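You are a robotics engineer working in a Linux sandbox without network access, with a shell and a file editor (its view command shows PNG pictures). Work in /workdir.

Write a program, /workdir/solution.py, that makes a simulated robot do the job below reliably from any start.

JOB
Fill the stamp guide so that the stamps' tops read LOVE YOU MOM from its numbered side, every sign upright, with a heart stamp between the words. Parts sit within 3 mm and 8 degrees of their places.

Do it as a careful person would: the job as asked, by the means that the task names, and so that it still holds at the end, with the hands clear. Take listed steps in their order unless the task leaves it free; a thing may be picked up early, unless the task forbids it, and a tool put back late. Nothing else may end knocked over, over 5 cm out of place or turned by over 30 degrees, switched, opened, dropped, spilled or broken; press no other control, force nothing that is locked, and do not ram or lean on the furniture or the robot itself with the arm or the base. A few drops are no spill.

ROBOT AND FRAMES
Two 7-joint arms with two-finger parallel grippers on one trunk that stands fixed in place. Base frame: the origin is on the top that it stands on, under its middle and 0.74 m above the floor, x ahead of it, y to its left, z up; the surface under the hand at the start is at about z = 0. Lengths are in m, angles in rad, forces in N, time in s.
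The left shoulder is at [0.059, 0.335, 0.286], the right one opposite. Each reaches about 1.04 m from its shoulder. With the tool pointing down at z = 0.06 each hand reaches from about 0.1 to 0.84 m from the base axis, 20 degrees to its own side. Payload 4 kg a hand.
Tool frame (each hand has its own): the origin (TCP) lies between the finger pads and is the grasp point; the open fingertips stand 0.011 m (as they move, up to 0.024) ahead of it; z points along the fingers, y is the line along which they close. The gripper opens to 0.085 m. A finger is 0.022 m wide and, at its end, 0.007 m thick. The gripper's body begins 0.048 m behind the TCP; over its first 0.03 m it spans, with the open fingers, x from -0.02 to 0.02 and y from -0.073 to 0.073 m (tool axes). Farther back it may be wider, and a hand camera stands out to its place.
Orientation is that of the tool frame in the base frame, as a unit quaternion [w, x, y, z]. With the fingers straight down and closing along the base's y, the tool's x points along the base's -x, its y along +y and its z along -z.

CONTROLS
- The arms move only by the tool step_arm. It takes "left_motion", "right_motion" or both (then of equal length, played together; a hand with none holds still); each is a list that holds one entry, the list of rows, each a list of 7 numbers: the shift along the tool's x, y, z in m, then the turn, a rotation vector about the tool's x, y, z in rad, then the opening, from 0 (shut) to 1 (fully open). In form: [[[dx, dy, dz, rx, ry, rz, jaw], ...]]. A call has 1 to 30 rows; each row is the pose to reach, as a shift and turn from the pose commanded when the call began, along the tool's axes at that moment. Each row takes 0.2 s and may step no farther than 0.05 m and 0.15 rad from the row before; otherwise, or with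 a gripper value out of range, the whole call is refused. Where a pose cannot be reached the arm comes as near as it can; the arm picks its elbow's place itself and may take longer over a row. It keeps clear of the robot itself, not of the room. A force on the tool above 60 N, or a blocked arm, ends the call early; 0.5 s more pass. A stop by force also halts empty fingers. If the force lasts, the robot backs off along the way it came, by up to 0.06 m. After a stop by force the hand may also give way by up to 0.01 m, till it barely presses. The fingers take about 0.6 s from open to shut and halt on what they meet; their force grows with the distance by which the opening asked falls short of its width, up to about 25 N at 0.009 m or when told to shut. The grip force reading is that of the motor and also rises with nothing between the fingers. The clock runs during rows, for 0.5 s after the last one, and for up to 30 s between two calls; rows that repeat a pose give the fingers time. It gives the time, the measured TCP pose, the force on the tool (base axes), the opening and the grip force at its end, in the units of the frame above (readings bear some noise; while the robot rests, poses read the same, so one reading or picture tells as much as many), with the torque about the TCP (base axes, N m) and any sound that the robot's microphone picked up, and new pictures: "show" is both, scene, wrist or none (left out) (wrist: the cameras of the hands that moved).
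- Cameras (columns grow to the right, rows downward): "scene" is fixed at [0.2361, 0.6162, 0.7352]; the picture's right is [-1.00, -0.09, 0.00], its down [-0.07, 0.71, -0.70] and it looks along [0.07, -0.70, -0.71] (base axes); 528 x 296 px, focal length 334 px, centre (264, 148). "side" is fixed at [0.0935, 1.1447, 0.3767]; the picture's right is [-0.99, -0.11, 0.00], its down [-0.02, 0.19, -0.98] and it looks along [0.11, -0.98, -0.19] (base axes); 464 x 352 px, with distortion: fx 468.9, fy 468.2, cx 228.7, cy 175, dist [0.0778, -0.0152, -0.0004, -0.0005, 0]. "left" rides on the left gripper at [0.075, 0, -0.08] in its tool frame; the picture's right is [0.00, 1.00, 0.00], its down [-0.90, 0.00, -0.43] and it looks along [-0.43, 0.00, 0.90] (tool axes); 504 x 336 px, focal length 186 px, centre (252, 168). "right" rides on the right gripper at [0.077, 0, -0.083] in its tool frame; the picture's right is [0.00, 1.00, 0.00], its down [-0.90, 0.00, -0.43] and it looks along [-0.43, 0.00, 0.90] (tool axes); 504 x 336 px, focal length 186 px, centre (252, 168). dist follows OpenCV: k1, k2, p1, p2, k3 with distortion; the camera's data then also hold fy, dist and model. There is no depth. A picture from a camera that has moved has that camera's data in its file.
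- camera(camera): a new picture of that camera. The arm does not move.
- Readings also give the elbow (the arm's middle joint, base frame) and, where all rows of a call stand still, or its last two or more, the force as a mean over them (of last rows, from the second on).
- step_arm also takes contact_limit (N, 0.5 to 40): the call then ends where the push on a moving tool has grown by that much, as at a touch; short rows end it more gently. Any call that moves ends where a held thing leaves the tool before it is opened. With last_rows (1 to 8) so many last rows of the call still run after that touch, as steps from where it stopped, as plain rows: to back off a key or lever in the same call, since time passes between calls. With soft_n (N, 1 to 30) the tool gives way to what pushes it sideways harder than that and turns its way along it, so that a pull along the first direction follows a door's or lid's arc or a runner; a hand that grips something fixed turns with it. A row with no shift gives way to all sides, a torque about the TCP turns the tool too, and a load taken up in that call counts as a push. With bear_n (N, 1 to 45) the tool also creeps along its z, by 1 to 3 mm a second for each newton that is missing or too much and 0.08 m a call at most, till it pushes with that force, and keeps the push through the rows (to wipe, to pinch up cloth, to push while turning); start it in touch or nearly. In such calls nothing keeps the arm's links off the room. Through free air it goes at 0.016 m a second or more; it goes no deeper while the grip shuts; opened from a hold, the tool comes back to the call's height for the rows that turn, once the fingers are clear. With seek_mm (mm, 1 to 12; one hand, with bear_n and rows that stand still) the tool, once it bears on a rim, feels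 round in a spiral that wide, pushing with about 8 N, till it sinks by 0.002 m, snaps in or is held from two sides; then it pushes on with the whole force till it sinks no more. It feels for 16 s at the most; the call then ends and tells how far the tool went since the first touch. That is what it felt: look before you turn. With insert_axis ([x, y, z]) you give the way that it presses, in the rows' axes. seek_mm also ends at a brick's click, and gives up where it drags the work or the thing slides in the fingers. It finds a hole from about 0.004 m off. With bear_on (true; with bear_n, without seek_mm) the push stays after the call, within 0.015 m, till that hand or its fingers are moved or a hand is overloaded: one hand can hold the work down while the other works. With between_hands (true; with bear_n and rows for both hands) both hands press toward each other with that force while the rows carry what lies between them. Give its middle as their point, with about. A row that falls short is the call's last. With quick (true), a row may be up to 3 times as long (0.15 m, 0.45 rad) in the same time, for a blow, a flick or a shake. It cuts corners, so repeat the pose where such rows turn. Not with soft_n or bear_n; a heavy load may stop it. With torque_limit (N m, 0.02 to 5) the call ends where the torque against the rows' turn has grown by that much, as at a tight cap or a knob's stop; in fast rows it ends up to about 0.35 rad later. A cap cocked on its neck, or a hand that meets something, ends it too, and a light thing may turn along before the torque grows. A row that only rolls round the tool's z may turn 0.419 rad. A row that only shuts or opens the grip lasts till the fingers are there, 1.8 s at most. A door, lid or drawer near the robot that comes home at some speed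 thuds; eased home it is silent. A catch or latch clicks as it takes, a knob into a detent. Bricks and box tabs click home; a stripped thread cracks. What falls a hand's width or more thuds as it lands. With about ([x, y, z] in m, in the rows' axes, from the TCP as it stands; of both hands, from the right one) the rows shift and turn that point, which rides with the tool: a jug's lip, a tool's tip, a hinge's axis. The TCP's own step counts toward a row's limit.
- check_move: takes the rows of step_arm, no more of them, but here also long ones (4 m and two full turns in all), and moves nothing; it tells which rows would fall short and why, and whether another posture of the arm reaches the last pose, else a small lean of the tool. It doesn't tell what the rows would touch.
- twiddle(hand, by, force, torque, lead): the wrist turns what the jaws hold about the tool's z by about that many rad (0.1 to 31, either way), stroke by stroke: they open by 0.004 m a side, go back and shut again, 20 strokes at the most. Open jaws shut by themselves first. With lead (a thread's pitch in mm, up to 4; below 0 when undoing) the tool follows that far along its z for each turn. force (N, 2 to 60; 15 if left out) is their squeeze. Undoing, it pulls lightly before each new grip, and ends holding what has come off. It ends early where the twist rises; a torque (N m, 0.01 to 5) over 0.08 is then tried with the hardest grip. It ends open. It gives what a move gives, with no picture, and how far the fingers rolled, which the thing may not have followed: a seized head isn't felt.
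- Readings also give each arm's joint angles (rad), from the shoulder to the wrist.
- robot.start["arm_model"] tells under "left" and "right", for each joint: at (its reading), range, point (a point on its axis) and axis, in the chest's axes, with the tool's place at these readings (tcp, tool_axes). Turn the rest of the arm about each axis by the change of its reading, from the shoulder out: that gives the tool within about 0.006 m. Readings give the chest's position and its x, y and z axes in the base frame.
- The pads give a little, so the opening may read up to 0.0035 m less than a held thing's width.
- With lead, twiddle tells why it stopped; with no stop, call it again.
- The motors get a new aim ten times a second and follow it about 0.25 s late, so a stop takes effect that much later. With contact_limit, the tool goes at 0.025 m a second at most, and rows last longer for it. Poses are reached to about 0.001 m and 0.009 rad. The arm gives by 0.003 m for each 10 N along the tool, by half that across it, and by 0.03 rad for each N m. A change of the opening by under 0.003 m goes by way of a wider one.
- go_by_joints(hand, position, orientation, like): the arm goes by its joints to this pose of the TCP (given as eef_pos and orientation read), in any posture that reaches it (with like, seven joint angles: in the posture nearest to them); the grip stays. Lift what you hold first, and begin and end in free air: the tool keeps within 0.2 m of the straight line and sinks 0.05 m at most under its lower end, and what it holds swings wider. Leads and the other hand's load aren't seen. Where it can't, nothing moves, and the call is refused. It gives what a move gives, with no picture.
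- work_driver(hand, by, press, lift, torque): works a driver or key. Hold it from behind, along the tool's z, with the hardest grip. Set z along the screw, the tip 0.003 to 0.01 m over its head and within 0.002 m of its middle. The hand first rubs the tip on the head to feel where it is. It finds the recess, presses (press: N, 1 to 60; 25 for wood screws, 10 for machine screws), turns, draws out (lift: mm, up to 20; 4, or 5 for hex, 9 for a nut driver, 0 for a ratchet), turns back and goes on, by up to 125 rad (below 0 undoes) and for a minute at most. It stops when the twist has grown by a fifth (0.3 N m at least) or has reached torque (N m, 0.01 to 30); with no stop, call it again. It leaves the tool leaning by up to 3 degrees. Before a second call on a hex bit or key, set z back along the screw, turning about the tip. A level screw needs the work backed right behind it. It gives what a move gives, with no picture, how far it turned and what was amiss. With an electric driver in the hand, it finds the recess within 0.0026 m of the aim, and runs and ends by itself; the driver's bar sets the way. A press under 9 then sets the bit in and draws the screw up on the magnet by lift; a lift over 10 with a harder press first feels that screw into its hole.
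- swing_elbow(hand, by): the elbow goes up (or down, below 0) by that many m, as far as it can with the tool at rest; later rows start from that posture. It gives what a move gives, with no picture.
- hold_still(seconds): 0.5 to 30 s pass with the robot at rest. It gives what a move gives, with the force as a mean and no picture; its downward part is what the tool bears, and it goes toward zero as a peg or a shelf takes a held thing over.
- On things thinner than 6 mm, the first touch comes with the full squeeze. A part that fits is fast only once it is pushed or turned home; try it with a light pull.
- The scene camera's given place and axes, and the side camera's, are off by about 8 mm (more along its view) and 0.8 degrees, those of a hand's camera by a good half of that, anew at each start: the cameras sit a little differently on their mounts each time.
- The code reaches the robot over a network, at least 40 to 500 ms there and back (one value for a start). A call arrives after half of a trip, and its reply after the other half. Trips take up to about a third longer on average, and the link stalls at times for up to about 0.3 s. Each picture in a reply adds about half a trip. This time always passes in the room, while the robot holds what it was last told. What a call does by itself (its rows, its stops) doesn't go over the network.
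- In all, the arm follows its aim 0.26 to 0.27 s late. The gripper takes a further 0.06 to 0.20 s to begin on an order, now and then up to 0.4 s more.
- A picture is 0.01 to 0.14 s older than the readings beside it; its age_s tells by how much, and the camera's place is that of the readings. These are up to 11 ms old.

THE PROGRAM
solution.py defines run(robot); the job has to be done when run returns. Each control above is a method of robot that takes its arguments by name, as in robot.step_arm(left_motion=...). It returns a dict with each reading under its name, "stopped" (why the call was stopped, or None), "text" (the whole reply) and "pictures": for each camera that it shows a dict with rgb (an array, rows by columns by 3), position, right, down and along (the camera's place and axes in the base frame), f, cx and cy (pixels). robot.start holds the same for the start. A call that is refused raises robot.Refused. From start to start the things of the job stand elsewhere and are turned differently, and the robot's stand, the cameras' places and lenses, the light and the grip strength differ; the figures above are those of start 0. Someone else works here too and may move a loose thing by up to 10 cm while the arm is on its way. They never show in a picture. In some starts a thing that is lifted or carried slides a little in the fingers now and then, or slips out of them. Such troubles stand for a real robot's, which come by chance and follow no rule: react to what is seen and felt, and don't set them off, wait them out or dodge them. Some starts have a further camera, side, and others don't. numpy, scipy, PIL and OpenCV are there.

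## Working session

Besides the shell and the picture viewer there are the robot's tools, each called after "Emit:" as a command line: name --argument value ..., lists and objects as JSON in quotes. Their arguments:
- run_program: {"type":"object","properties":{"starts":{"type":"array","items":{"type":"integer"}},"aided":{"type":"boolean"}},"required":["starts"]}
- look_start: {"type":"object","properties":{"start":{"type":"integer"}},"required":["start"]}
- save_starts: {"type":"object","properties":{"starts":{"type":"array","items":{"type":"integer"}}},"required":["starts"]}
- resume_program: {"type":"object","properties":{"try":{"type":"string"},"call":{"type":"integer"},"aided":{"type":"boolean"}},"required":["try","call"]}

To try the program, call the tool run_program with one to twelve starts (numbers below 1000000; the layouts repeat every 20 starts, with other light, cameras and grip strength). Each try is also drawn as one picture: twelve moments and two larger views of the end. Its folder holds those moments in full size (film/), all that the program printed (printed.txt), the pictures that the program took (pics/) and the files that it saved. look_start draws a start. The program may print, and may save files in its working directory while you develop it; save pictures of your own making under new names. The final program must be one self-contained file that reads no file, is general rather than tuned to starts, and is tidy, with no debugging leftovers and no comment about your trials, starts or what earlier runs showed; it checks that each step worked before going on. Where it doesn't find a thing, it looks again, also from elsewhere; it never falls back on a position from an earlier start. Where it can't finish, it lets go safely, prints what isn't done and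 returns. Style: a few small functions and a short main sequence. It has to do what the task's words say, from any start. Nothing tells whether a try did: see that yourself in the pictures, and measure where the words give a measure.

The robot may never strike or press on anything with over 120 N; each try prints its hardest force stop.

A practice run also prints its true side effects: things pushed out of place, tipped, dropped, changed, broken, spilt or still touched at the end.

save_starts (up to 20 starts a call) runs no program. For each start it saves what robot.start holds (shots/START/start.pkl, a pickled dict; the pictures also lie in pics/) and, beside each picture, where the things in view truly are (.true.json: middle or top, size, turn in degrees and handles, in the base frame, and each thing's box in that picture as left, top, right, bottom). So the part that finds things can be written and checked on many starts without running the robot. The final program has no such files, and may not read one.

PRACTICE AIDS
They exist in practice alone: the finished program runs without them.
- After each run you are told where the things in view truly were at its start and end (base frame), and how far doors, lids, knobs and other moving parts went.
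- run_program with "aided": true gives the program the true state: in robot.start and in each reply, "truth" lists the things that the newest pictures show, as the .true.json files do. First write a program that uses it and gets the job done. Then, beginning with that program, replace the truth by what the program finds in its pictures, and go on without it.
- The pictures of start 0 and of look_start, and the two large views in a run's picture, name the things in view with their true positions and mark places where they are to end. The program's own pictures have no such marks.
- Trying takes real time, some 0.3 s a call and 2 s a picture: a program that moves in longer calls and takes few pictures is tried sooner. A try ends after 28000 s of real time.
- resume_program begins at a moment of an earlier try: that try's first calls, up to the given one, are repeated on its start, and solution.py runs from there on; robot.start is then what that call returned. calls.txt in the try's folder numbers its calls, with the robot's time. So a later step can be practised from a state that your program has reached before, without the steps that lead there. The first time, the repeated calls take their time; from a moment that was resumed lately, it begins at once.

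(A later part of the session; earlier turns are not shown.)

```bash
cd /workdir; cat src/e_plan.py src/f_work.py src/z_dev.py dev/build.py dev/sm.py dev/ed.py
```

```text
# ---------------------------------------------------------------- planning

Plan = namedtuple("Plan", "hand grip opening goal")


def obstacles(bench, stamp):
    """Points on everything but this stamp."""
    solids = [other.point(box_points(STAMP_BOX, 0.005)) for other in bench.stamps if other is not stamp]
    tops = [box_points(((-part.end, part.low, part.z), (part.end, part.high, part.z)), 0.006) for part in (BASE, FRAME)]
    return np.vstack(solids + [bench.guide.point(top[::2]) for top in tops])


def clearance(tool, opening, points):
    """The gripper's least distance from the points; 0 if it would touch the mat."""
    boxes = np.array(gripper_boxes(opening))
    if min(tool.point(box_points(box, 1))[:, 2].min() for box in boxes[-3:]) < MAT_Z + 0.008:
        return 0.0
    local = tool.local(points)[:, None]
    return np.linalg.norm(local - np.clip(local, boxes[:, 0], boxes[:, 1]), axis=-1).min()


def strain(bench, hand, tool):
    """How awkward a pose is for the arm; infinite if the wrist can't be there or would be far off the mat."""
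    wrist, turned = tool.point(-WRIST * UP), lean_and_yaw(tool)
    lean, twist = np.linalg.norm(turned[:3]), abs(wrap(turned[3] - np.pi - hand.bearing(tool.at)))
    inward = (tool.at - wrist) @ turn(hand.bearing(tool.at) * UP)[:, 0]
    if (not REACH[0] < np.linalg.norm(wrist - hand.shoulder) < REACH[1] or lean > 1.0 or inward > 0.06
            or bench.guide.local(wrist)[1] > MAT.high + 0.08 or abs(bench.guide.local(wrist)[0]) > MAT.end + 0.2):
        return np.inf
    return 2 * lean + 0.03 * twist ** 3 + 0.5 * sum(tool.near(miss, 0.07, 15) for miss in hand.misses)


def grips_for(stamp, quarters=range(4), pitches=np.radians(np.arange(-150, 151, 10))):
    """Poses of the tool in a stamp's axes, reaching as far over it as what it rests on allows."""
    lowest = stamp.point(box_points(STAMP_BOX, 1))[:, 2].min()
    for quarter, pitch in itertools.product(quarters, pitches):
        axes = tool_axes(quarter * np.pi / 2, pitch)
        grip = Pose(-(0.009 + 0.01 * np.sin(pitch) ** 2) * UP - (TIPS - 0.009) * axes[:, 2], axes)
        tool = stamp @ grip
        if tool.axes[2, 2] < -0.5:
            tips = tool.point(lattice([-0.011, 0.011], [-0.02, 0.02]) + TIPS * UP)[..., 2].min()
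            yield grip.shifted(axes[:, 2] * max(0, lowest + 0.003 - tips) / tool.axes[2, 2])


def best_plan(bench, stamp, goals, grips):
    """The easiest way to take the stamp to one of the goals with one of the grips, or None if there is none."""
    points, plans = obstacles(bench, stamp), []
    hands = bench.hands_by_distance(stamp.at)
    for hand, grip in itertools.product(hands, grips):
        effort = strain(bench, hand, stamp @ grip) + hands.index(hand)
        if effort == np.inf or hand.side * stamp.at[1] < -0.15 or stamp.upright and grip.axes[2, 0] < -0.2:
            continue
        room, opening = max((min(clearance(stamp @ grip, opening, points), (opening - WIDTH) / 2), opening)
                            for opening in (0.02, 0.023, 0.026, 0.03))
        if room > 0.0003:
            plans += [(effort + 0.003 / room + strain(bench, hand, goal @ grip) + 3 * apart(goal.at, stamp.at),
                       Plan(hand, grip, opening, goal)) for goal in goals]
    return next((plan for effort, plan in sorted(plans, key=lambda pair: pair[0])
                 if effort < np.inf and clearance(plan.goal @ plan.grip, 0.03, points) > 0.003), None)


def free_room(bench, points, stamp=None):
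    """How far points are from the guide, the mat's edge and all stamps but this one."""
    local = bench.guide.local(points)
    room = np.minimum(outside(BASE, local), -outside(MAT, local))
    for other in bench.stamps:
        if other is not stamp:
            for end in (other.at, other.point(-LENGTH * UP)):
                room = np.minimum(room, np.linalg.norm((points - end)[..., :2], axis=-1) - 0.01)
    return room


def easy_places(bench, step):
    """Places on the mat where a hand can point straight down."""
    places = bench.guide.point(lattice(span(MAT.end, step), span(MAT.high, step)).reshape(-1, 3))
    return np.array([place for place in places
                     if place[0] > 0.24 and min(apart(place, hand.shoulder) for hand in bench.hands) > 0.29])


def free_spots(bench, near, stamp=None):
    """Roomy places within easy reach, some way apart, the nearest first."""
    places = easy_places(bench, 0.01)
    room, spots = free_room(bench, places, stamp), []
    for place in sorted(places[room >= min(0.04, room.max())], key=lambda place: apart(place, near)):
        if all(apart(place, spot) > 0.05 for spot in spots):
            spots.append(place)
    return spots[:10]


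def plan_stopover(bench, stamp):
    """A way to stand the stamp on a free spot or, failing that, to lay it where it can be stood up from."""
    spots = free_spots(bench, stamp.at, stamp)
    standing = [Pose(at_height(spot, MAT_Z + LENGTH), turn((stamp.yaw + yaw) * UP), stamp.sign)
                for spot in spots for yaw in np.radians(np.arange(0, 360, 30))]
    lying = []
    for spot, way, roll in itertools.product(spots, (-1, 1), range(4)):
        across = bench.hands_by_distance(spot)[0].bearing(spot) + way * np.pi / 2
        axes = Rotation.from_euler("ZYZ", [across, np.pi / 2, roll * np.pi / 2]).as_matrix()
        lying.append(Pose(at_height(spot, MAT_Z + WIDTH / 2) + axes[:, 2] * LENGTH / 2, axes, stamp.sign))
    grips = list(grips_for(stamp))
    plan = stamp.sign and best_plan(bench, stamp, standing, grips) or best_plan(bench, stamp, lying, grips)
    if not plan:
        raise Trouble("there is no room to grip a stamp")
    return plan


def route(bench, start, end):
    """Two corners of a way that keeps a carried stamp over the free mat as far as it can."""
    corners = easy_places(bench, 0.015)
    corners = corners[[apart(start, c) + apart(c, end) < apart(start, end) + 0.18 for c in corners]]
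    corners = np.vstack([at_height(start, 0), at_height(end, 0), corners[free_room(bench, corners) > 0.015]])
    legs = corners[None] - corners[:, None]
    risks = [np.clip(1 - free_room(bench, corners[:, None] + share * legs) / 0.035, 0, 1) ** 2
             for share in np.linspace(0.025, 0.975, 20)]
    costs = np.linalg.norm(legs, axis=-1) * (1 + 12 * np.mean(risks, 0))
    first, second = np.unravel_index((costs[0][:, None] + costs + costs[1]).argmin(), costs.shape)
    return [at_height(corners[first], TRAVEL_Z), at_height(corners[second], TRAVEL_Z)]


# ---------------------------------------------------------------- handling the stamps

def pick_up(bench, stamp, plan):
    """Grips the stamp, and returns its pose in the tool's axes."""
    hand, tool = bench.use(plan.hand), stamp @ plan.grip
    log("PICK", stamp.sign, stamp.at, np.degrees(stamp.yaw), hand.name, "open", plan.opening, "lean", lean_and_yaw(tool).round(2), "goal", plan.goal.at)  #DEV
    above = UP - tool.axes[:, 1] * tool.axes[2, 1]
    hand.travel(tool.shifted(above * max(0.03, 0.08 - tool.at[2])), plan.opening)
    if stamp.upright:
        bench.note(hand.look())
        stamp = bench.stamp_at(stamp, 0.008, 15)
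        if not stamp or clearance(stamp @ plan.grip, plan.opening, obstacles(bench, stamp)) == 0:
            raise Trouble("a stamp is no longer where it was")
    hand.go(stamp @ plan.grip, contact_limit=5)
    bench.forget(stamp)
    hand.set_jaws(0)
    if not hand.holding:
        raise Trouble("the fingers shut on nothing")
    held = hand.tool.inverse() @ stamp
    return Pose(held.at * [1, 0, 1], plan.grip.axes.T, stamp.sign)


def carry(bench, stamp, plan):
    """Takes the stamp to above its goal, and returns its pose in the tool's axes."""
    held = pick_up(bench, stamp, plan)
    target = (plan.goal @ held.inverse()).at_height(TRAVEL_Z)
    via = route(bench, plan.hand.tool.at, target.at)
    plan.hand.rise()
    plan.hand.go(target, via=via, speed=0.1)
    return held


def let_go(hand, opening):
    hand.set_jaws(max(opening, hand.width + 0.008))
    hand.rise()


def set_down(hand, tool):
    """Lowers the held stamp till it rests, which should be with the tool at this pose, and lets go."""
    hand.go(tool.shifted(0.02 * UP), speed=0.08)
    hand.feel_down(tool.shifted(-0.005 * UP))
    let_go(hand, 0.032)


def insert(hand, held, seat):
    """Lowers the held stamp into its slot, and lets go once it stands on the card."""
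    view = hand.look()
    seen = fit_top(view, hand.tool @ held, (0, 1, 4, 5), INK_HALF)
    rel = (hand.tool @ held).inverse() @ seen; log("HELD", (seen.at - (hand.tool @ held).at) @ hand.tool.axes * 1e3, np.degrees(rel.rotation).round(1), seen.match)  #DEV
    if seen.match < 0.85 or not seen.near(hand.tool @ held, 0.0015, 8):
        raise Trouble("the stamp has slid in the fingers")
    seated = seat @ held.inverse()
    for height in (0.008, 0.002):
        if hand.feel_down(seated.shifted((RIM_Z - CARD_Z + height) * UP)):
            raise Trouble("something is in the way above the slot")
    hand.feel_down(seated.shifted(-0.006 * UP))
    log("INS", (hand.tool.at - seated.at) * 1e3)  #DEV
    if hand.holding and hand.tool.at[2] > seated.at[2] + 0.002:
        hand.move(hand.aim, bear_n=8, seek_mm=3)
        hand.aim = hand.tool
        log("SEEK", (hand.tool.at - seated.at) * 1e3)  #DEV
    if not -0.0035 < hand.tool.at[2] - seated.at[2] < 0.007:
        raise Trouble("the stamp did not go into its slot")
    let_go(hand, 0.026)


def stop_over(bench, stamp):
    """Moves a stamp to a free spot, from where it can be gripped in a better way."""
    plan = plan_stopover(bench, stamp)
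    if stamp.upright and apart(plan.goal.at, stamp.at) < 0.015:
        raise Trouble("there is no room for the fingers at a stamp's goal")
    set_down(plan.hand, plan.goal @ carry(bench, stamp, plan).inverse())
    bench.note(plan.hand.look_from(at_height(plan.goal.at, 0.2), lean_and_yaw(plan.hand.tool)[3]), [plan.goal])
    return plan.goal


def slot_grips(bench, stamp, slot):
    """Straight grips across the row, set off toward the next slot if that is empty, to spare the neighbour."""
    shift = 0.0025 if slot + 1 in [*bench.open_slots(), len(PHRASE)] else 0.0
    return [grip.shifted([shift, 0, 0]) for grip in grips_for(stamp, (0, 2), [0])]


def bring(bench, goal, slot=None):
    """Takes the nearest loose stamp with the goal's sign there, or one step nearer to it."""
    stamp = bench.loose(goal.sign, goal.at)
    if not stamp:
        raise Trouble(f"no loose stamp shows {goal.sign}")
    plan = best_plan(bench, stamp, [goal], grips_for(stamp) if slot is None else slot_grips(bench, stamp, slot))
    if not plan:
        goal = stop_over(bench, stamp)
    else:
        held = carry(bench, stamp, plan)
        if slot is None:
            set_down(plan.hand, goal @ held.inverse())
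        else:
            insert(plan.hand, held, goal)
        bench.note(plan.hand.look(), [goal])
    if not bench.stamp_at(goal, 0.01, 20):
        raise Trouble("a stamp does not stand where it was put")


def free_hand(bench, hand):
    """Stands whatever the hand still holds on a free spot, and takes it clear."""
    with contextlib.suppress(Trouble):
        hand.rise()
        if hand.holding:
            spot = at_height(free_spots(bench, hand.tool.at)[0], TRAVEL_Z)
            hand.go(Pose(spot, hand.aim.axes), via=route(bench, hand.tool.at, spot), speed=0.1)
    with contextlib.suppress(Trouble):
        if hand.holding:
            hand.feel_down(hand.aim.at_height(MAT_Z + TIPS - 0.005))
            let_go(hand, 0.032)
        hand.park()


def take_stock(bench):
    """Looks afresh at the guide and the stamps, and stands up those that have fallen."""
    for hand in bench.hands:
        free_hand(bench, hand)
    bench.measure_guide()
    for _ in range(8):
        fallen = bench.find_fallen(bench.survey()) or bench.missing() and bench.find_fallen(bench.survey(wide=True))
        if not fallen:
            return
        stop_over(bench, fallen)


def fill_guide(bench):
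    """Fills the slots in their order till a last look over the mat finds nothing amiss."""
    mishap = False
    for _ in range(MOST_STEPS):
        try:
            if mishap or not bench.open_slots():
                take_stock(bench)
            if bench.open_slots():
                slot = bench.open_slots()[0]
                bring(bench, bench.seat(slot), slot)
            elif bench.upset_spares():
                bring(bench, bench.upset_spares()[0])
            else:
                return
            mishap = False
        except Trouble as trouble:
            log("TROUBLE", trouble)  #DEV
            mishap = True


def run(robot):
    bench = Bench(robot)
    try:
        bench.get_bearings()
        fill_guide(bench)
    except (Trouble, robot.Refused) as trouble:
        print("Stopped:", trouble)
    for hand in bench.hands:
        free_hand(bench, hand)
    if bench.open_slots():
        print("Not done: slots", [slot + 1 for slot in bench.open_slots()])
    if bench.upset_spares():
        print("Not put back: stamps", [home.sign for home in bench.upset_spares()])

import pickle, traceback, time
np.set_printoptions(precision=4, suppress=True, linewidth=200)
_LOG, _REC = [None], []
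def log(*a):
    if _LOG[0]: print(f"[{len(_REC)}]", *[round(float(x), 4) if isinstance(x, (float, np.floating)) else x for x in a], file=_LOG[0], flush=True)
class _Rec:
    def __init__(s, r): s._r = r; s.start = r.start; s.Refused = r.Refused
    def __getattr__(s, n):
        def f(**k):
            if len(_REC) > globals().get("CALL_CAP", 600): raise RuntimeError("call cap")
            r = getattr(s._r, n)(**k); _REC.append((n, k, r))
            extra = [l for l in r["text"].split("\n") if not l.startswith(("left_", "right_", "clock", "chest", "left joints", "right joints", "every row", "taken"))]
            if extra or r["stopped"]: log("  ##", n, r["stopped"], [e for e in extra if not e.startswith("stopped")])
            return r
        return f
_run = globals().get("run")
def run(robot):
    _LOG[0] = open("log.txt", "w"); t0 = time.process_time()
    try: _run(_Rec(robot))
    except Exception: log(traceback.format_exc()); print(traceback.format_exc()[-300:])
    log("cpu", time.process_time() - t0)
    pickle.dump((robot.start, _REC), open("rec.pkl", "wb"))
import glob,sys,re
src=''.join(open(f).read() for f in sorted(glob.glob('/workdir/src/[a-y]_*.py')))
mode=sys.argv[1] if len(sys.argv)>1 else 'lib'
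tail=open('/workdir/src/z_dev.py').read()
open('/workdir/dev/sol.py','w').write(src+tail)
if mode=='final':
    open('/workdir/solution.py','w').write(''.join(l for l in src.splitlines(True) if '#DEV' not in l).rstrip()+'\n')
elif mode=='dev':
    open('/workdir/solution.py','w').write(src+(open(sys.argv[2]).read() if len(sys.argv)>2 else '')+tail)
import sys,glob,re,numpy as np
for f in sorted(sum((glob.glob(f'/workdir/runs/{a}*/log.txt') for a in sys.argv[1:]),[])):
    L=open(f).read().split('\n'); g=lambda k:[l for l in L if f'] {k}' in l]
    H=np.array([[float(x) for x in re.findall(r'-?\d+\.\d*',l)] for l in g('HELD')]).reshape(-1,7)
    print('==',f.split('/')[-2],'picks',len(g('PICK')),'prior',len(g('  PRIOR')),'ins',len(g('INS')),'seek',len(g('SEEK')),'held max',abs(H[:,[0,1,4,5]]).max(0,initial=0),'min match',H[:,6].min(initial=1),g('cpu')[-1:] , (g('survey') or [''])[-1])
    for i,l in enumerate(L):
        if re.search('TROUBLE|FORGET|Error|out of reach|left the tool|go_by|stray|thud|sound|click',l): print('  ',re.sub(r'see .*?FORGET','FORGET',l)[:200])
def sub(f,a,b):
    f='/workdir/src/'+f; s=open(f).read(); assert s.count(a)==1,(f,a,s.count(a)); open(f,'w').write(s.replace(a,b))
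```

Emit:
run_program --starts '[5,6,7,9]' --aided true

```text
start 5: the program ran to its end; ended at 711 s after 265 calls; force stops 0; side effects: none; picture: runs/010_start5/film.png
truly, at the start (base frame, m): letter stamp middle [0.43, 0.227, 0.027], turned 90.0 degrees; letter stamp middle [0.307, -0.166, 0.027], turned 131.0 degrees; letter stamp middle [0.43, 0.337, 0.027], turned 83.0 degrees; letter stamp middle [0.43, -0.153, 0.027], turned -84.0 degrees; heart stamp middle [0.37, 0.227, 0.027], turned -90.0 degrees; letter stamp middle [0.43, -0.263, 0.027], turned -174.0 degrees; letter stamp middle [0.31, 0.337, 0.027], turned 100.0 degrees; letter stamp middle [0.321, -0.248, 0.027], turned -113.0 degrees; heart stamp middle [0.43, 0.282, 0.027], turned -90.0 degrees; letter stamp middle [0.386, -0.212, 0.027], turned 137.0 degrees; letter stamp middle [0.37, 0.282, 0.027], turned 85.0 degrees; letter stamp middle [0.31, 0.227, 0.027], turned 6.0 degrees; letter n stamp middle [0.37, 0.337, 0.027], turned -82.0 degrees; letter r stamp middle [0.37, -0.153, 0.027], turned 172.0 degrees; letter t stamp middle [0.43, -0.208, 0.027], turned 3.0 degrees; letter a stamp middle [0.31, 0.282, 0.027], turned 83.0 degrees
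truly, at the end (base frame, m): letter stamp middle [0.35, 0.147, 0.039], turned -90.0 degrees; letter stamp middle [0.35, 0.027, 0.039], turned -90.0 degrees; letter stamp middle [0.35, 0.107, 0.039], turned -90.0 degrees; letter stamp middle [0.35, 0.087, 0.039], turned -90.0 degrees; heart stamp middle [0.35, 0.067, 0.039], turned -90.0 degrees; letter stamp middle [0.35, 0.047, 0.039], turned -90.0 degrees; letter stamp middle [0.35, -0.053, 0.039], turned -90.0 degrees; letter stamp middle [0.35, 0.007, 0.039], turned -90.0 degrees; heart stamp middle [0.35, -0.013, 0.039], turned -90.0 degrees; letter stamp middle [0.35, -0.033, 0.039], turned -90.0 degrees; letter stamp middle [0.35, 0.127, 0.039], turned -90.0 degrees; letter stamp middle [0.35, -0.073, 0.039], turned -90.0 degrees; letter n stamp middle [0.37, 0.337, 0.027], turned -82.0 degrees; letter s stamp middle [0.37, -0.263, 0.027], turned -97.0 degrees; letter a stamp middle [0.31, 0.282, 0.027], turned 83.0 degrees; letter t stamp middle [0.43, -0.208, 0.027], turned 3.0 degrees

start 6: the program ran to its end; ended at 1890 s after 601 calls; force stops 0; side effects: none; picture: runs/010_start6/film.png
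truly, at the start (base frame, m): letter stamp middle [0.43, 0.177, 0.027], turned 90.0 degrees; letter stamp middle [0.31, -0.203, 0.027], turned -87.0 degrees; letter stamp middle [0.43, 0.287, 0.027], turned 83.0 degrees; letter stamp middle [0.43, -0.203, 0.027], turned -84.0 degrees; heart stamp middle [0.37, 0.177, 0.027], turned -90.0 degrees; letter stamp middle [0.43, -0.313, 0.027], turned -174.0 degrees; letter stamp middle [0.31, 0.287, 0.027], turned 100.0 degrees; letter stamp middle [0.31, -0.313, 0.027], turned -6.0 degrees; heart stamp middle [0.43, 0.232, 0.027], turned -90.0 degrees; letter stamp middle [0.37, -0.258, 0.027], turned -3.0 degrees; letter stamp middle [0.38, 0.244, 0.027], turned -38.0 degrees; letter stamp middle [0.31, 0.177, 0.027], turned 6.0 degrees; letter t stamp middle [0.43, -0.258, 0.027], turned 3.0 degrees; letter r stamp middle [0.37, -0.203, 0.027], turned 172.0 degrees; letter s stamp middle [0.37, -0.313, 0.027], turned -97.0 degrees; letter n stamp middle [0.37, 0.287, 0.027], turned -82.0 degrees
truly, at the end (base frame, m): letter stamp middle [0.35, 0.097, 0.039], turned -90.0 degrees; letter stamp middle [0.31, -0.203, 0.027], turned -87.0 degrees; letter stamp middle [0.35, 0.058, 0.039], turned -90.0 degrees; letter stamp middle [0.35, 0.037, 0.039], turned -90.0 degrees; heart stamp middle [0.35, 0.017, 0.039], turned -90.0 degrees; letter stamp middle [0.442, 0.042, 0.016], turned 6.0 degrees; letter stamp middle [0.31, 0.287, 0.027], turned 100.0 degrees; letter stamp middle [0.31, -0.313, 0.027], turned -6.0 degrees; heart stamp middle [0.43, 0.232, 0.027], turned -90.0 degrees; letter stamp middle [0.37, -0.258, 0.027], turned -3.0 degrees; letter stamp middle [0.35, 0.077, 0.039], turned -90.0 degrees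; letter stamp middle [0.31, 0.177, 0.027], turned 6.0 degrees; letter s stamp middle [0.37, -0.313, 0.027], turned -97.0 degrees; letter n stamp middle [0.37, 0.287, 0.027], turned -82.0 degrees; letter t stamp middle [0.43, -0.258, 0.027], turned 3.0 degrees; pink t-shirt middle [0.326, 0.527, 0.032], its own corners (two of the hem, then the upper outer ends) [[0.24, 0.512, 0.002], [0.318, 0.531, 0.001], [0.374, 0.428, 0.001], [0.269, 0.6, 0.001]], the middle of its top edge [0.415, 0.499, 0.002], 20% lying open
~~~~~~~~~^^^^^^^^^^^^^^^^^^^^^^^^^^^^^^^^^^^^^^^^^^^^^^^^^^^^^^^^^^^^^^^^^
  File "solution.py", line 1077, in f
    if len(_REC) > globals().get("CALL_CAP", 600): raise RuntimeError("call cap")
                                                   ^^^^^^^^^^^^^^^^^^^^^^^^^^^^^^
RuntimeError: call cap

start 7: the program ran to its end; ended at 685 s after 270 calls; force stops 0; side effects: none; picture: runs/010_start7/film.png
truly, at the start (base frame, m): letter stamp middle [0.38, 0.277, 0.027], turned 90.0 degrees; letter stamp middle [0.26, -0.103, 0.027], turned -87.0 degrees; letter stamp middle [0.38, 0.387, 0.027], turned 83.0 degrees; letter stamp middle [0.386, -0.084, 0.027], turned 18.0 degrees; heart stamp middle [0.32, 0.277, 0.027], turned -90.0 degrees; letter stamp middle [0.387, -0.198, 0.027], turned -37.0 degrees; letter stamp middle [0.26, 0.387, 0.027], turned 100.0 degrees; letter stamp middle [0.273, -0.199, 0.027], turned 139.0 degrees; heart stamp middle [0.368, 0.33, 0.027], turned 172.0 degrees; letter stamp middle [0.32, -0.158, 0.027], turned -3.0 degrees; letter stamp middle [0.32, 0.332, 0.027], turned 85.0 degrees; letter stamp middle [0.26, 0.277, 0.027], turned 6.0 degrees; letter r stamp middle [0.32, -0.103,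 0.027], turned 172.0 degrees; stamp guide middle [0.3, 0.087, 0.021], turned -90.0 degrees; letter t stamp middle [0.38, -0.158, 0.027], turned 3.0 degrees; letter stamp project board middle [0.3, 0.087, 0.004], turned -90.0 degrees
truly, at the end (base frame, m): letter stamp middle [0.3, 0.197, 0.039], turned -90.0 degrees; letter stamp middle [0.3, 0.077, 0.039], turned -90.0 degrees; letter stamp middle [0.3, 0.157, 0.039], turned -90.0 degrees; letter stamp middle [0.3, 0.137, 0.039], turned -90.0 degrees; heart stamp middle [0.3, 0.117, 0.039], turned -90.0 degrees; letter stamp middle [0.3, 0.097, 0.039], turned -90.0 degrees; letter stamp middle [0.3, -0.003, 0.039], turned -90.0 degrees; letter stamp middle [0.3, 0.057, 0.039], turned -90.0 degrees; heart stamp middle [0.3, 0.037, 0.039], turned -90.0 degrees; letter stamp middle [0.3, 0.017, 0.039], turned -90.0 degrees; letter stamp middle [0.3, 0.177, 0.039], turned -90.0 degrees; letter stamp middle [0.3, -0.023, 0.039], turned -90.0 degrees; letter n stamp middle [0.32, 0.387, 0.027], turned -82.0 degrees; letter a stamp middle [0.26, 0.332, 0.027], turned 83.0 degrees; letter s stamp middle [0.32, -0.213, 0.027], turned -97.0 degrees; letter t stamp middle [0.38, -0.158, 0.027], turned 3.0 degrees

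start 9: the program ran to its end; ended at 834 s after 337 calls; force stops 0; side effects: none; picture: runs/010_start9/film.png
truly, at the start (base frame, m): letter stamp middle [0.38, 0.177, 0.027], turned 90.0 degrees; letter stamp middle [0.26, -0.203, 0.027], turned -87.0 degrees; letter stamp middle [0.38, 0.287, 0.027], turned 83.0 degrees; letter stamp middle [0.38, -0.203, 0.027], turned -84.0 degrees; heart stamp middle [0.32, 0.177, 0.027], turned -90.0 degrees; letter stamp middle [0.38, -0.313, 0.027], turned -174.0 degrees; letter stamp middle [0.26, 0.287, 0.027], turned 100.0 degrees; letter stamp middle [0.26, -0.313, 0.027], turned -6.0 degrees; heart stamp middle [0.38, 0.232, 0.027], turned -90.0 degrees; letter stamp middle [0.312, -0.267, 0.027], turned 88.0 degrees; letter stamp middle [0.33, 0.238, 0.027], turned 119.0 degrees; letter stamp middle [0.252, 0.165, 0.027], turned 61.0 degrees; letter t stamp middle [0.38, -0.258, 0.027], turned 3.0 degrees; letter n stamp middle [0.32, 0.287, 0.027], turned -82.0 degrees; letter a stamp middle [0.26, 0.232, 0.027], turned 83.0 degrees; letter r stamp middle [0.32, -0.203, 0.027], turned 172.0 degrees
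truly, at the end (base frame, m): letter stamp middle [0.3, 0.097, 0.039], turned -90.0 degrees; letter stamp middle [0.3, -0.023, 0.039], turned -89.0 degrees; letter stamp middle [0.3, 0.057, 0.039], turned -90.0 degrees; letter stamp middle [0.3, 0.037, 0.039], turned -90.0 degrees; heart stamp middle [0.3, 0.017, 0.039], turned -90.0 degrees; letter stamp middle [0.3, -0.003, 0.039], turned -90.0 degrees; letter stamp middle [0.3, -0.103, 0.039], turned -90.0 degrees; letter stamp middle [0.3, -0.043, 0.039], turned -89.0 degrees; heart stamp middle [0.3, -0.063, 0.039], turned -90.0 degrees; letter stamp middle [0.3, -0.083, 0.039], turned -90.0 degrees; letter stamp middle [0.3, 0.077, 0.039], turned -90.0 degrees; letter stamp middle [0.3, -0.123, 0.039], turned -90.0 degrees; letter s stamp middle [0.32, -0.313, 0.027], turned -97.0 degrees; letter t stamp middle [0.38, -0.258, 0.027], turned 3.0 degrees; letter n stamp middle [0.32, 0.287, 0.027], turned -82.0 degrees; pink t-shirt middle [0.276, 0.527, 0.032], its own corners (two of the hem, then the upper outer ends) [[0.19, 0.512, 0.002], [0.268, 0.531, 0.001], [0.324, 0.428, 0.001], [0.219, 0.6, 0.001]], the middle of its top edge [0.365, 0.499, 0.002], 20% lying open
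```

```bash
cd /workdir; python3 dev/sm.py 010 | head -120
```

```text
== 010_start5 picks 13 prior 0 ins 12 seek 0 held max [0.2514 0.1291 3.4    1.7   ] min match 0.9541 ['[265] cpu 212.1189'] [264] survey 18 TRSDOM*EO*UMYVLOAN
   [80]   ## step_arm stopped in row 22 (left hand): the held thing left the tool; the commanded pose is now the measured one []
   [80] TROUBLE stopped in row 22 (left hand): the held thing left the tool; the commanded pose is now the measured one
   [146]   FORGET S [ 0.3698 -0.2628  0.046 ] None
== 010_start6 picks 15 prior 4 ins 5 seek 0 held max [0.5447 0.2258 3.7    1.2   ] min match 0.9725 ['[601] cpu 731.442'] [600] survey 17 UTSDROM*LVEOANMO*
   [124]   ## step_arm stopped in row 18 (right hand): the held thing left the tool; the commanded pose is now the measured one []
   [124] TROUBLE stopped in row 18 (right hand): the held thing left the tool; the commanded pose is now the measured one
   [142] stray [ 0.4541 -0.0728  0.022 ] 0.9563
   [154] fit_stray flat [ 0.4566 -0.075   0.016   0.971   1.5708  0.    ] -1307.171 free [ 0.4565 -0.0755  0.0167  4.1118  1.5612 -0.0263] -1316.7776 0.7319
   [190] stray [ 0.4521 -0.0648  0.022 ] 0.7537
   [202] fit_stray flat [ 0.4506 -0.0638  0.016   2.1741  1.5708  0.    ] -1486.189 free [ 0.4505 -0.0634  0.0166  2.1829  1.5598  0.0345] -1506.6671 0.8184
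   [238] stray [ 0.4401 -0.0508  0.022 ] 0.7572
   [250] fit_stray flat [ 0.4403 -0.0525  0.016   2.2303  1.5708  0.    ] -1454.6961 free [ 0.4402 -0.0522  0.0168  2.213   1.5456  0.0303] -1476.4902 0.8028
   [285] stray [ 0.4401 -0.0308  0.022 ] 0.7802
   [297] fit_stray flat [ 0.4399 -0.0324  0.016   2.2741  1.5708  0.    ] -895.2551 free [ 0.4399 -0.0322  0.0172  2.2545  1.5214  0.0187] -928.6101 0.4922
   [332] stray [ 0.4401 -0.0228  0.022 ] 0.7803
   [344] fit_stray flat [ 0.4402 -0.0226  0.016   2.2581  1.5708  0.    ] -600.2337 free [ 0.4404 -0.0227  0.0168  5.3945  1.5825 -0.0393] -623.2295 0.3316
   [344] stray [0.302  0.3412 0.022 ] 0.2853
   [357] fit_stray flat [0.3139 0.3481 0.016  3.1524 1.5708 0.    ] 616.1925 free [ 0.3009  0.3499  0.0212  0.2038  0.5708 -0.2277] 513.3976 -0.3544
   [357] stray [0.184  0.3572 0.022 ] 0.2851
   [371] fit_stray flat [0.204  0.377  0.008  2.9629 1.5708 0.    ] 698.2516 free [ 0.204   0.3527  0.0206  1.3119  0.2288 -0.1061] 480.5673 -0.3841
   [371] stray [ 0.4401 -0.0248  0.022 ] 0.9045
   [372]   ## step_arm None ['left hand out of reach, approached as far as the arm can: row 9 (row 9: joint 6, 7 at its end (1 is at the shoulder); short by 0.031 m and 0.017 rad)']
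   [384] fit_stray flat [ 0.4401 -0.022   0.016   2.2554  1.5708  0.    ] -1174.1506 free [ 0.4399 -0.0223  0.0167  2.2699  1.566   0.0579] -1175.0781 0.6406
   [388]   ## step_arm None ['left hand out of reach, approached as far as the arm can: row 1 (row 1: joint 6, 7 at its end (1 is at the shoulder); short by 0.011 m and 0.0 rad)']
   [417] stray [ 0.4401 -0.0028  0.022 ] 0.788
   [429] fit_stray flat [ 0.4414 -0.0028  0.016   2.3058  1.5708  0.    ] -716.6631 free [ 0.4406 -0.0024  0.0173  2.295   1.5302 -0.0506] -735.9984 0.4001
   [464] stray [0.4481 0.0612 0.022 ] 0.9489
   [467]   FORGET E [0.35   0.0372 0.058 ] None
   [477] fit_stray flat [0.4495 0.0572 0.016  0.969  1.5708 0.    ] -1321.2557 free [ 0.4495  0.0569  0.0166  4.1109  1.5787 -0.0336] -1335.4291 0.6839
   [512] stray [0.4381 0.0412 0.022 ] 0.9468
   [525] fit_stray flat [0.4399 0.0371 0.016  0.8885 1.5708 0.    ] -1335.6752 free [ 0.4403  0.0377  0.0174  0.9014  1.6396 -0.0126] -1362.3704 0.6917
   [535]   ## step_arm stopped in row 1 (left hand): the held thing left the tool; the commanded pose is now the measured one []
   [535] TROUBLE stopped in row 1 (left hand): the held thing left the tool; the commanded pose is now the measured one
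   [553] stray [0.438  0.0413 0.022 ] 0.9469
   [566] fit_stray flat [0.4404 0.0377 0.016  0.9026 1.5708 0.    ] -1318.1729 free [ 0.4406  0.0384  0.0173  0.8922  1.584  -0.0597] -1334.492 0.6855
   [582]   ## step_arm stopped in row 12 (left hand): the held thing left the tool; the commanded pose is now the measured one []
   [582] TROUBLE stopped in row 12 (left hand): the held thing left the tool; the commanded pose is now the measured one
   [600] stray [0.44   0.0453 0.022 ] 0.9518
       if len(_REC) > globals().get("CALL_CAP", 600): raise RuntimeError("call cap")
   RuntimeError: call cap
== 010_start7 picks 14 prior 0 ins 12 seek 0 held max [1.0704 0.2551 3.9    2.1   ] min match 0.9638 ['[270] cpu 206.377'] [269] survey 18 RTDSMMO**OYUEVOLAN
== 010_start9 picks 17 prior 0 ins 12 seek 1 held max [1.6026 0.2552 4.5    1.1   ] min match 0.9326 ['[337] cpu 239.6106'] [336] survey 18 TSDOMR*U*MYOVLEOAN
   [108]   ## step_arm stopped in row 2 (left hand): the held thing left the tool; the commanded pose is now the measured one []
   [108] TROUBLE stopped in row 2 (left hand): the held thing left the tool; the commanded pose is now the measured one
   [204] TROUBLE the stamp has slid in the fingers
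```

```bash
cd /workdir; grep -v '  see' runs/010_start6/log.txt | awk -F'[][]' '$2>=120 && $2<=236' | cut -c1-230 | grep -v ' mv ' ; grep -E '\] end|PICK' runs/010_start6/log.txt | cut -c1-200 | tail -32; cat dev/rp.py
```

```text
[124]   ## step_arm stopped in row 18 (right hand): the held thing left the tool; the commanded pose is now the measured one []
[124] TROUBLE stopped in row 18 (right hand): the held thing left the tool; the commanded pose is now the measured one
[128] guide [ 0.3501 -0.0128  0.    ] -89.9949 len -0.12 res 0.06
[142] survey 17 TRSDUMO*EOVLAOMN*
[142] stray [ 0.4541 -0.0728  0.022 ] 0.9563
[154] fit_stray flat [ 0.4566 -0.075   0.016   0.971   1.5708  0.    ] -1307.171 free [ 0.4565 -0.0755  0.0167  4.1118  1.5612 -0.0263] -1316.7776 0.7319
[157] end [ 0.4673 -0.0593  0.016 ] []
[162] end [ 0.4459 -0.0907  0.016 ] []
[162] PICK  [ 0.4673 -0.0593  0.016 ] 55.637 right open 0.03 lean [-0.   -0.    0.   -2.17] goal [ 0.4609 -0.0784  0.016 ]
[172]   ## step_arm stopped in row 2 (right hand): the force on the tool changed by as much as was asked; the commanded pose now lies on the row's line, as far along as the tool got []
[190] survey 17 SRUTDMO*VLOEAONM*
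[190] stray [ 0.4521 -0.0648  0.022 ] 0.7537
[202] fit_stray flat [ 0.4506 -0.0638  0.016   2.1741  1.5708  0.    ] -1486.189 free [ 0.4505 -0.0634  0.0166  2.1829  1.5598  0.0345] -1506.6671 0.8184
[205] end [ 0.4398 -0.0482  0.016 ] []
[210] end [ 0.4614 -0.0795  0.016 ] []
[210] PICK  [ 0.4398 -0.0482  0.016 ] 124.5685 right open 0.03 lean [-0.   -0.    0.   -0.97] goal [ 0.4288 -0.0375  0.016 ]
[220]   ## step_arm stopped in row 2 (right hand): the force on the tool changed by as much as was asked; the commanded pose now lies on the row's line, as far along as the tool got []
[40] PICK L [0.43   0.1774 0.046 ] 90.4872 left open 0.03 lean [ 0.   -0.    0.   -1.56] goal [0.35   0.0974 0.058 ]
[56] PICK O [0.3797 0.2441 0.046 ] -37.3675 left open 0.03 lean [ 0.   -0.    0.    2.49] goal [0.35   0.0774 0.058 ]
[70] PICK V [0.4296 0.2871 0.046 ] 83.0257 left open 0.03 lean [ 0.   -0.    0.   -1.69] goal [0.3499 0.0574 0.058 ]
[87] PICK E [ 0.4296 -0.2032  0.046 ] -83.5947 right open 0.03 lean [ 0.   -0.    0.   -1.46] goal [0.3499 0.0374 0.058 ]
[102] PICK * [0.37   0.1771 0.046 ] -88.9471 left open 0.03 lean [ 0.   -0.    0.    1.59] goal [0.3499 0.0174 0.058 ]
[117] PICK Y [ 0.4296 -0.3129  0.046 ] -173.6472 right open 0.03 lean [ 0.   -0.    0.   -3.03] goal [ 0.3498 -0.0026  0.058 ]
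[157] end [ 0.4673 -0.0593  0.016 ] []
[162] end [ 0.4459 -0.0907  0.016 ] []
[162] PICK  [ 0.4673 -0.0593  0.016 ] 55.637 right open 0.03 lean [-0.   -0.    0.   -2.17] goal [ 0.4609 -0.0784  0.016 ]
[205] end [ 0.4398 -0.0482  0.016 ] []
[210] end [ 0.4614 -0.0795  0.016 ] []
[210] PICK  [ 0.4398 -0.0482  0.016 ] 124.5685 right open 0.03 lean [-0.   -0.    0.   -0.97] goal [ 0.4288 -0.0375  0.016 ]
[253] end [ 0.4287 -0.0375  0.016 ] []
[258] end [ 0.452  -0.0675  0.016 ] []
[258] PICK  [ 0.4287 -0.0375  0.016 ] 127.7865 right open 0.03 lean [-0.   -0.    0.    2.23] goal [ 0.4283 -0.0179  0.016 ]
[300] end [ 0.4276 -0.018   0.016 ] []
[305] end [ 0.4521 -0.0469  0.016 ] []
[305] PICK  [ 0.4276 -0.018   0.016 ] 130.2947 right open 0.03 lean [-0.   -0.    0.    2.27] goal [ 0.428  -0.0081  0.016 ]
[387] end [ 0.4281 -0.0073  0.016 ] [('*', 0.8048834360034965)]
[388] PICK * [ 0.4281 -0.0073  0.016 ] 166.3651 right open 0.03 lean [ 0.   -0.    0.   -0.89] goal [0.4276 0.0115 0.016 ]
[432] end [0.4286 0.0113 0.016 ] []
[437] end [ 0.4541 -0.0169  0.016 ] []
[437] PICK  [0.4286 0.0113 0.016 ] 132.1104 right open 0.03 lean [-0.   -0.    0.    2.31] goal [0.4391 0.0417 0.016 ]
[480] end [0.4602 0.0728 0.016 ] []
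[485] end [0.4387 0.0415 0.016 ] [('*', 0.8020492881121905)]
[485] PICK * [0.4387 0.0415 0.016 ] 61.1718 left open 0.03 lean [ 0.   -0.    0.    0.97] goal [0.4518 0.0522 0.016 ]
[528] end [0.4519 0.0518 0.016 ] [('*', 0.8114752923422834)]
[528] PICK * [0.4519 0.0518 0.016 ] 76.0625 left open 0.03 lean [-0.   -0.    0.   -2.25] goal [0.4613 0.0625 0.016 ]
[569] end [0.4521 0.0526 0.016 ] []
[574] end [0.4286 0.0228 0.016 ] []
[574] PICK  [0.4521 0.0526 0.016 ] 51.713 left open 0.03 lean [-0.    0.    0.   -2.24] goal [0.439  0.0419 0.016 ]
import sys,pickle,cv2,numpy as np
# usage: rp.py cols scale crop(x0,y0,x1,y1) run:idx,idx ...
cols,scale=int(sys.argv[1]),float(sys.argv[2]); x0,y0,x1,y1=map(int,sys.argv[3].split(',')); ims=[]
for a in sys.argv[4:]:
    run,idx=a.split(':'); st,rec=pickle.load(open(f'/workdir/runs/{run}/rec.pkl','rb'))
    for i in map(int,idx.split(',')):
        while not rec[i-1][2]['pictures']: i+=1
        im=list(rec[i-1][2]['pictures'].values())[0]['rgb'][y0:y1,x0:x1,::-1]
        im=cv2.resize(im,(int((x1-x0)*scale),int((y1-y0)*scale)),interpolation=cv2.INTER_CUBIC); cv2.putText(im,f'{run}:{i}',(3,im.shape[0]-5),0,.4,(0,255,255)); ims.append(im)
while len(ims)%cols: ims.append(ims[0]*0)
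cv2.imwrite('/workdir/dev/a.png',np.vstack([np.hstack(ims[i:i+cols]) for i in range(0,len(ims),cols)]))
```

```bash
cd /workdir; python3 dev/rp.py 2 1.5 0,0,504,336 010_start6:157,162,205,210,387,485
```

```text
(no output)
```

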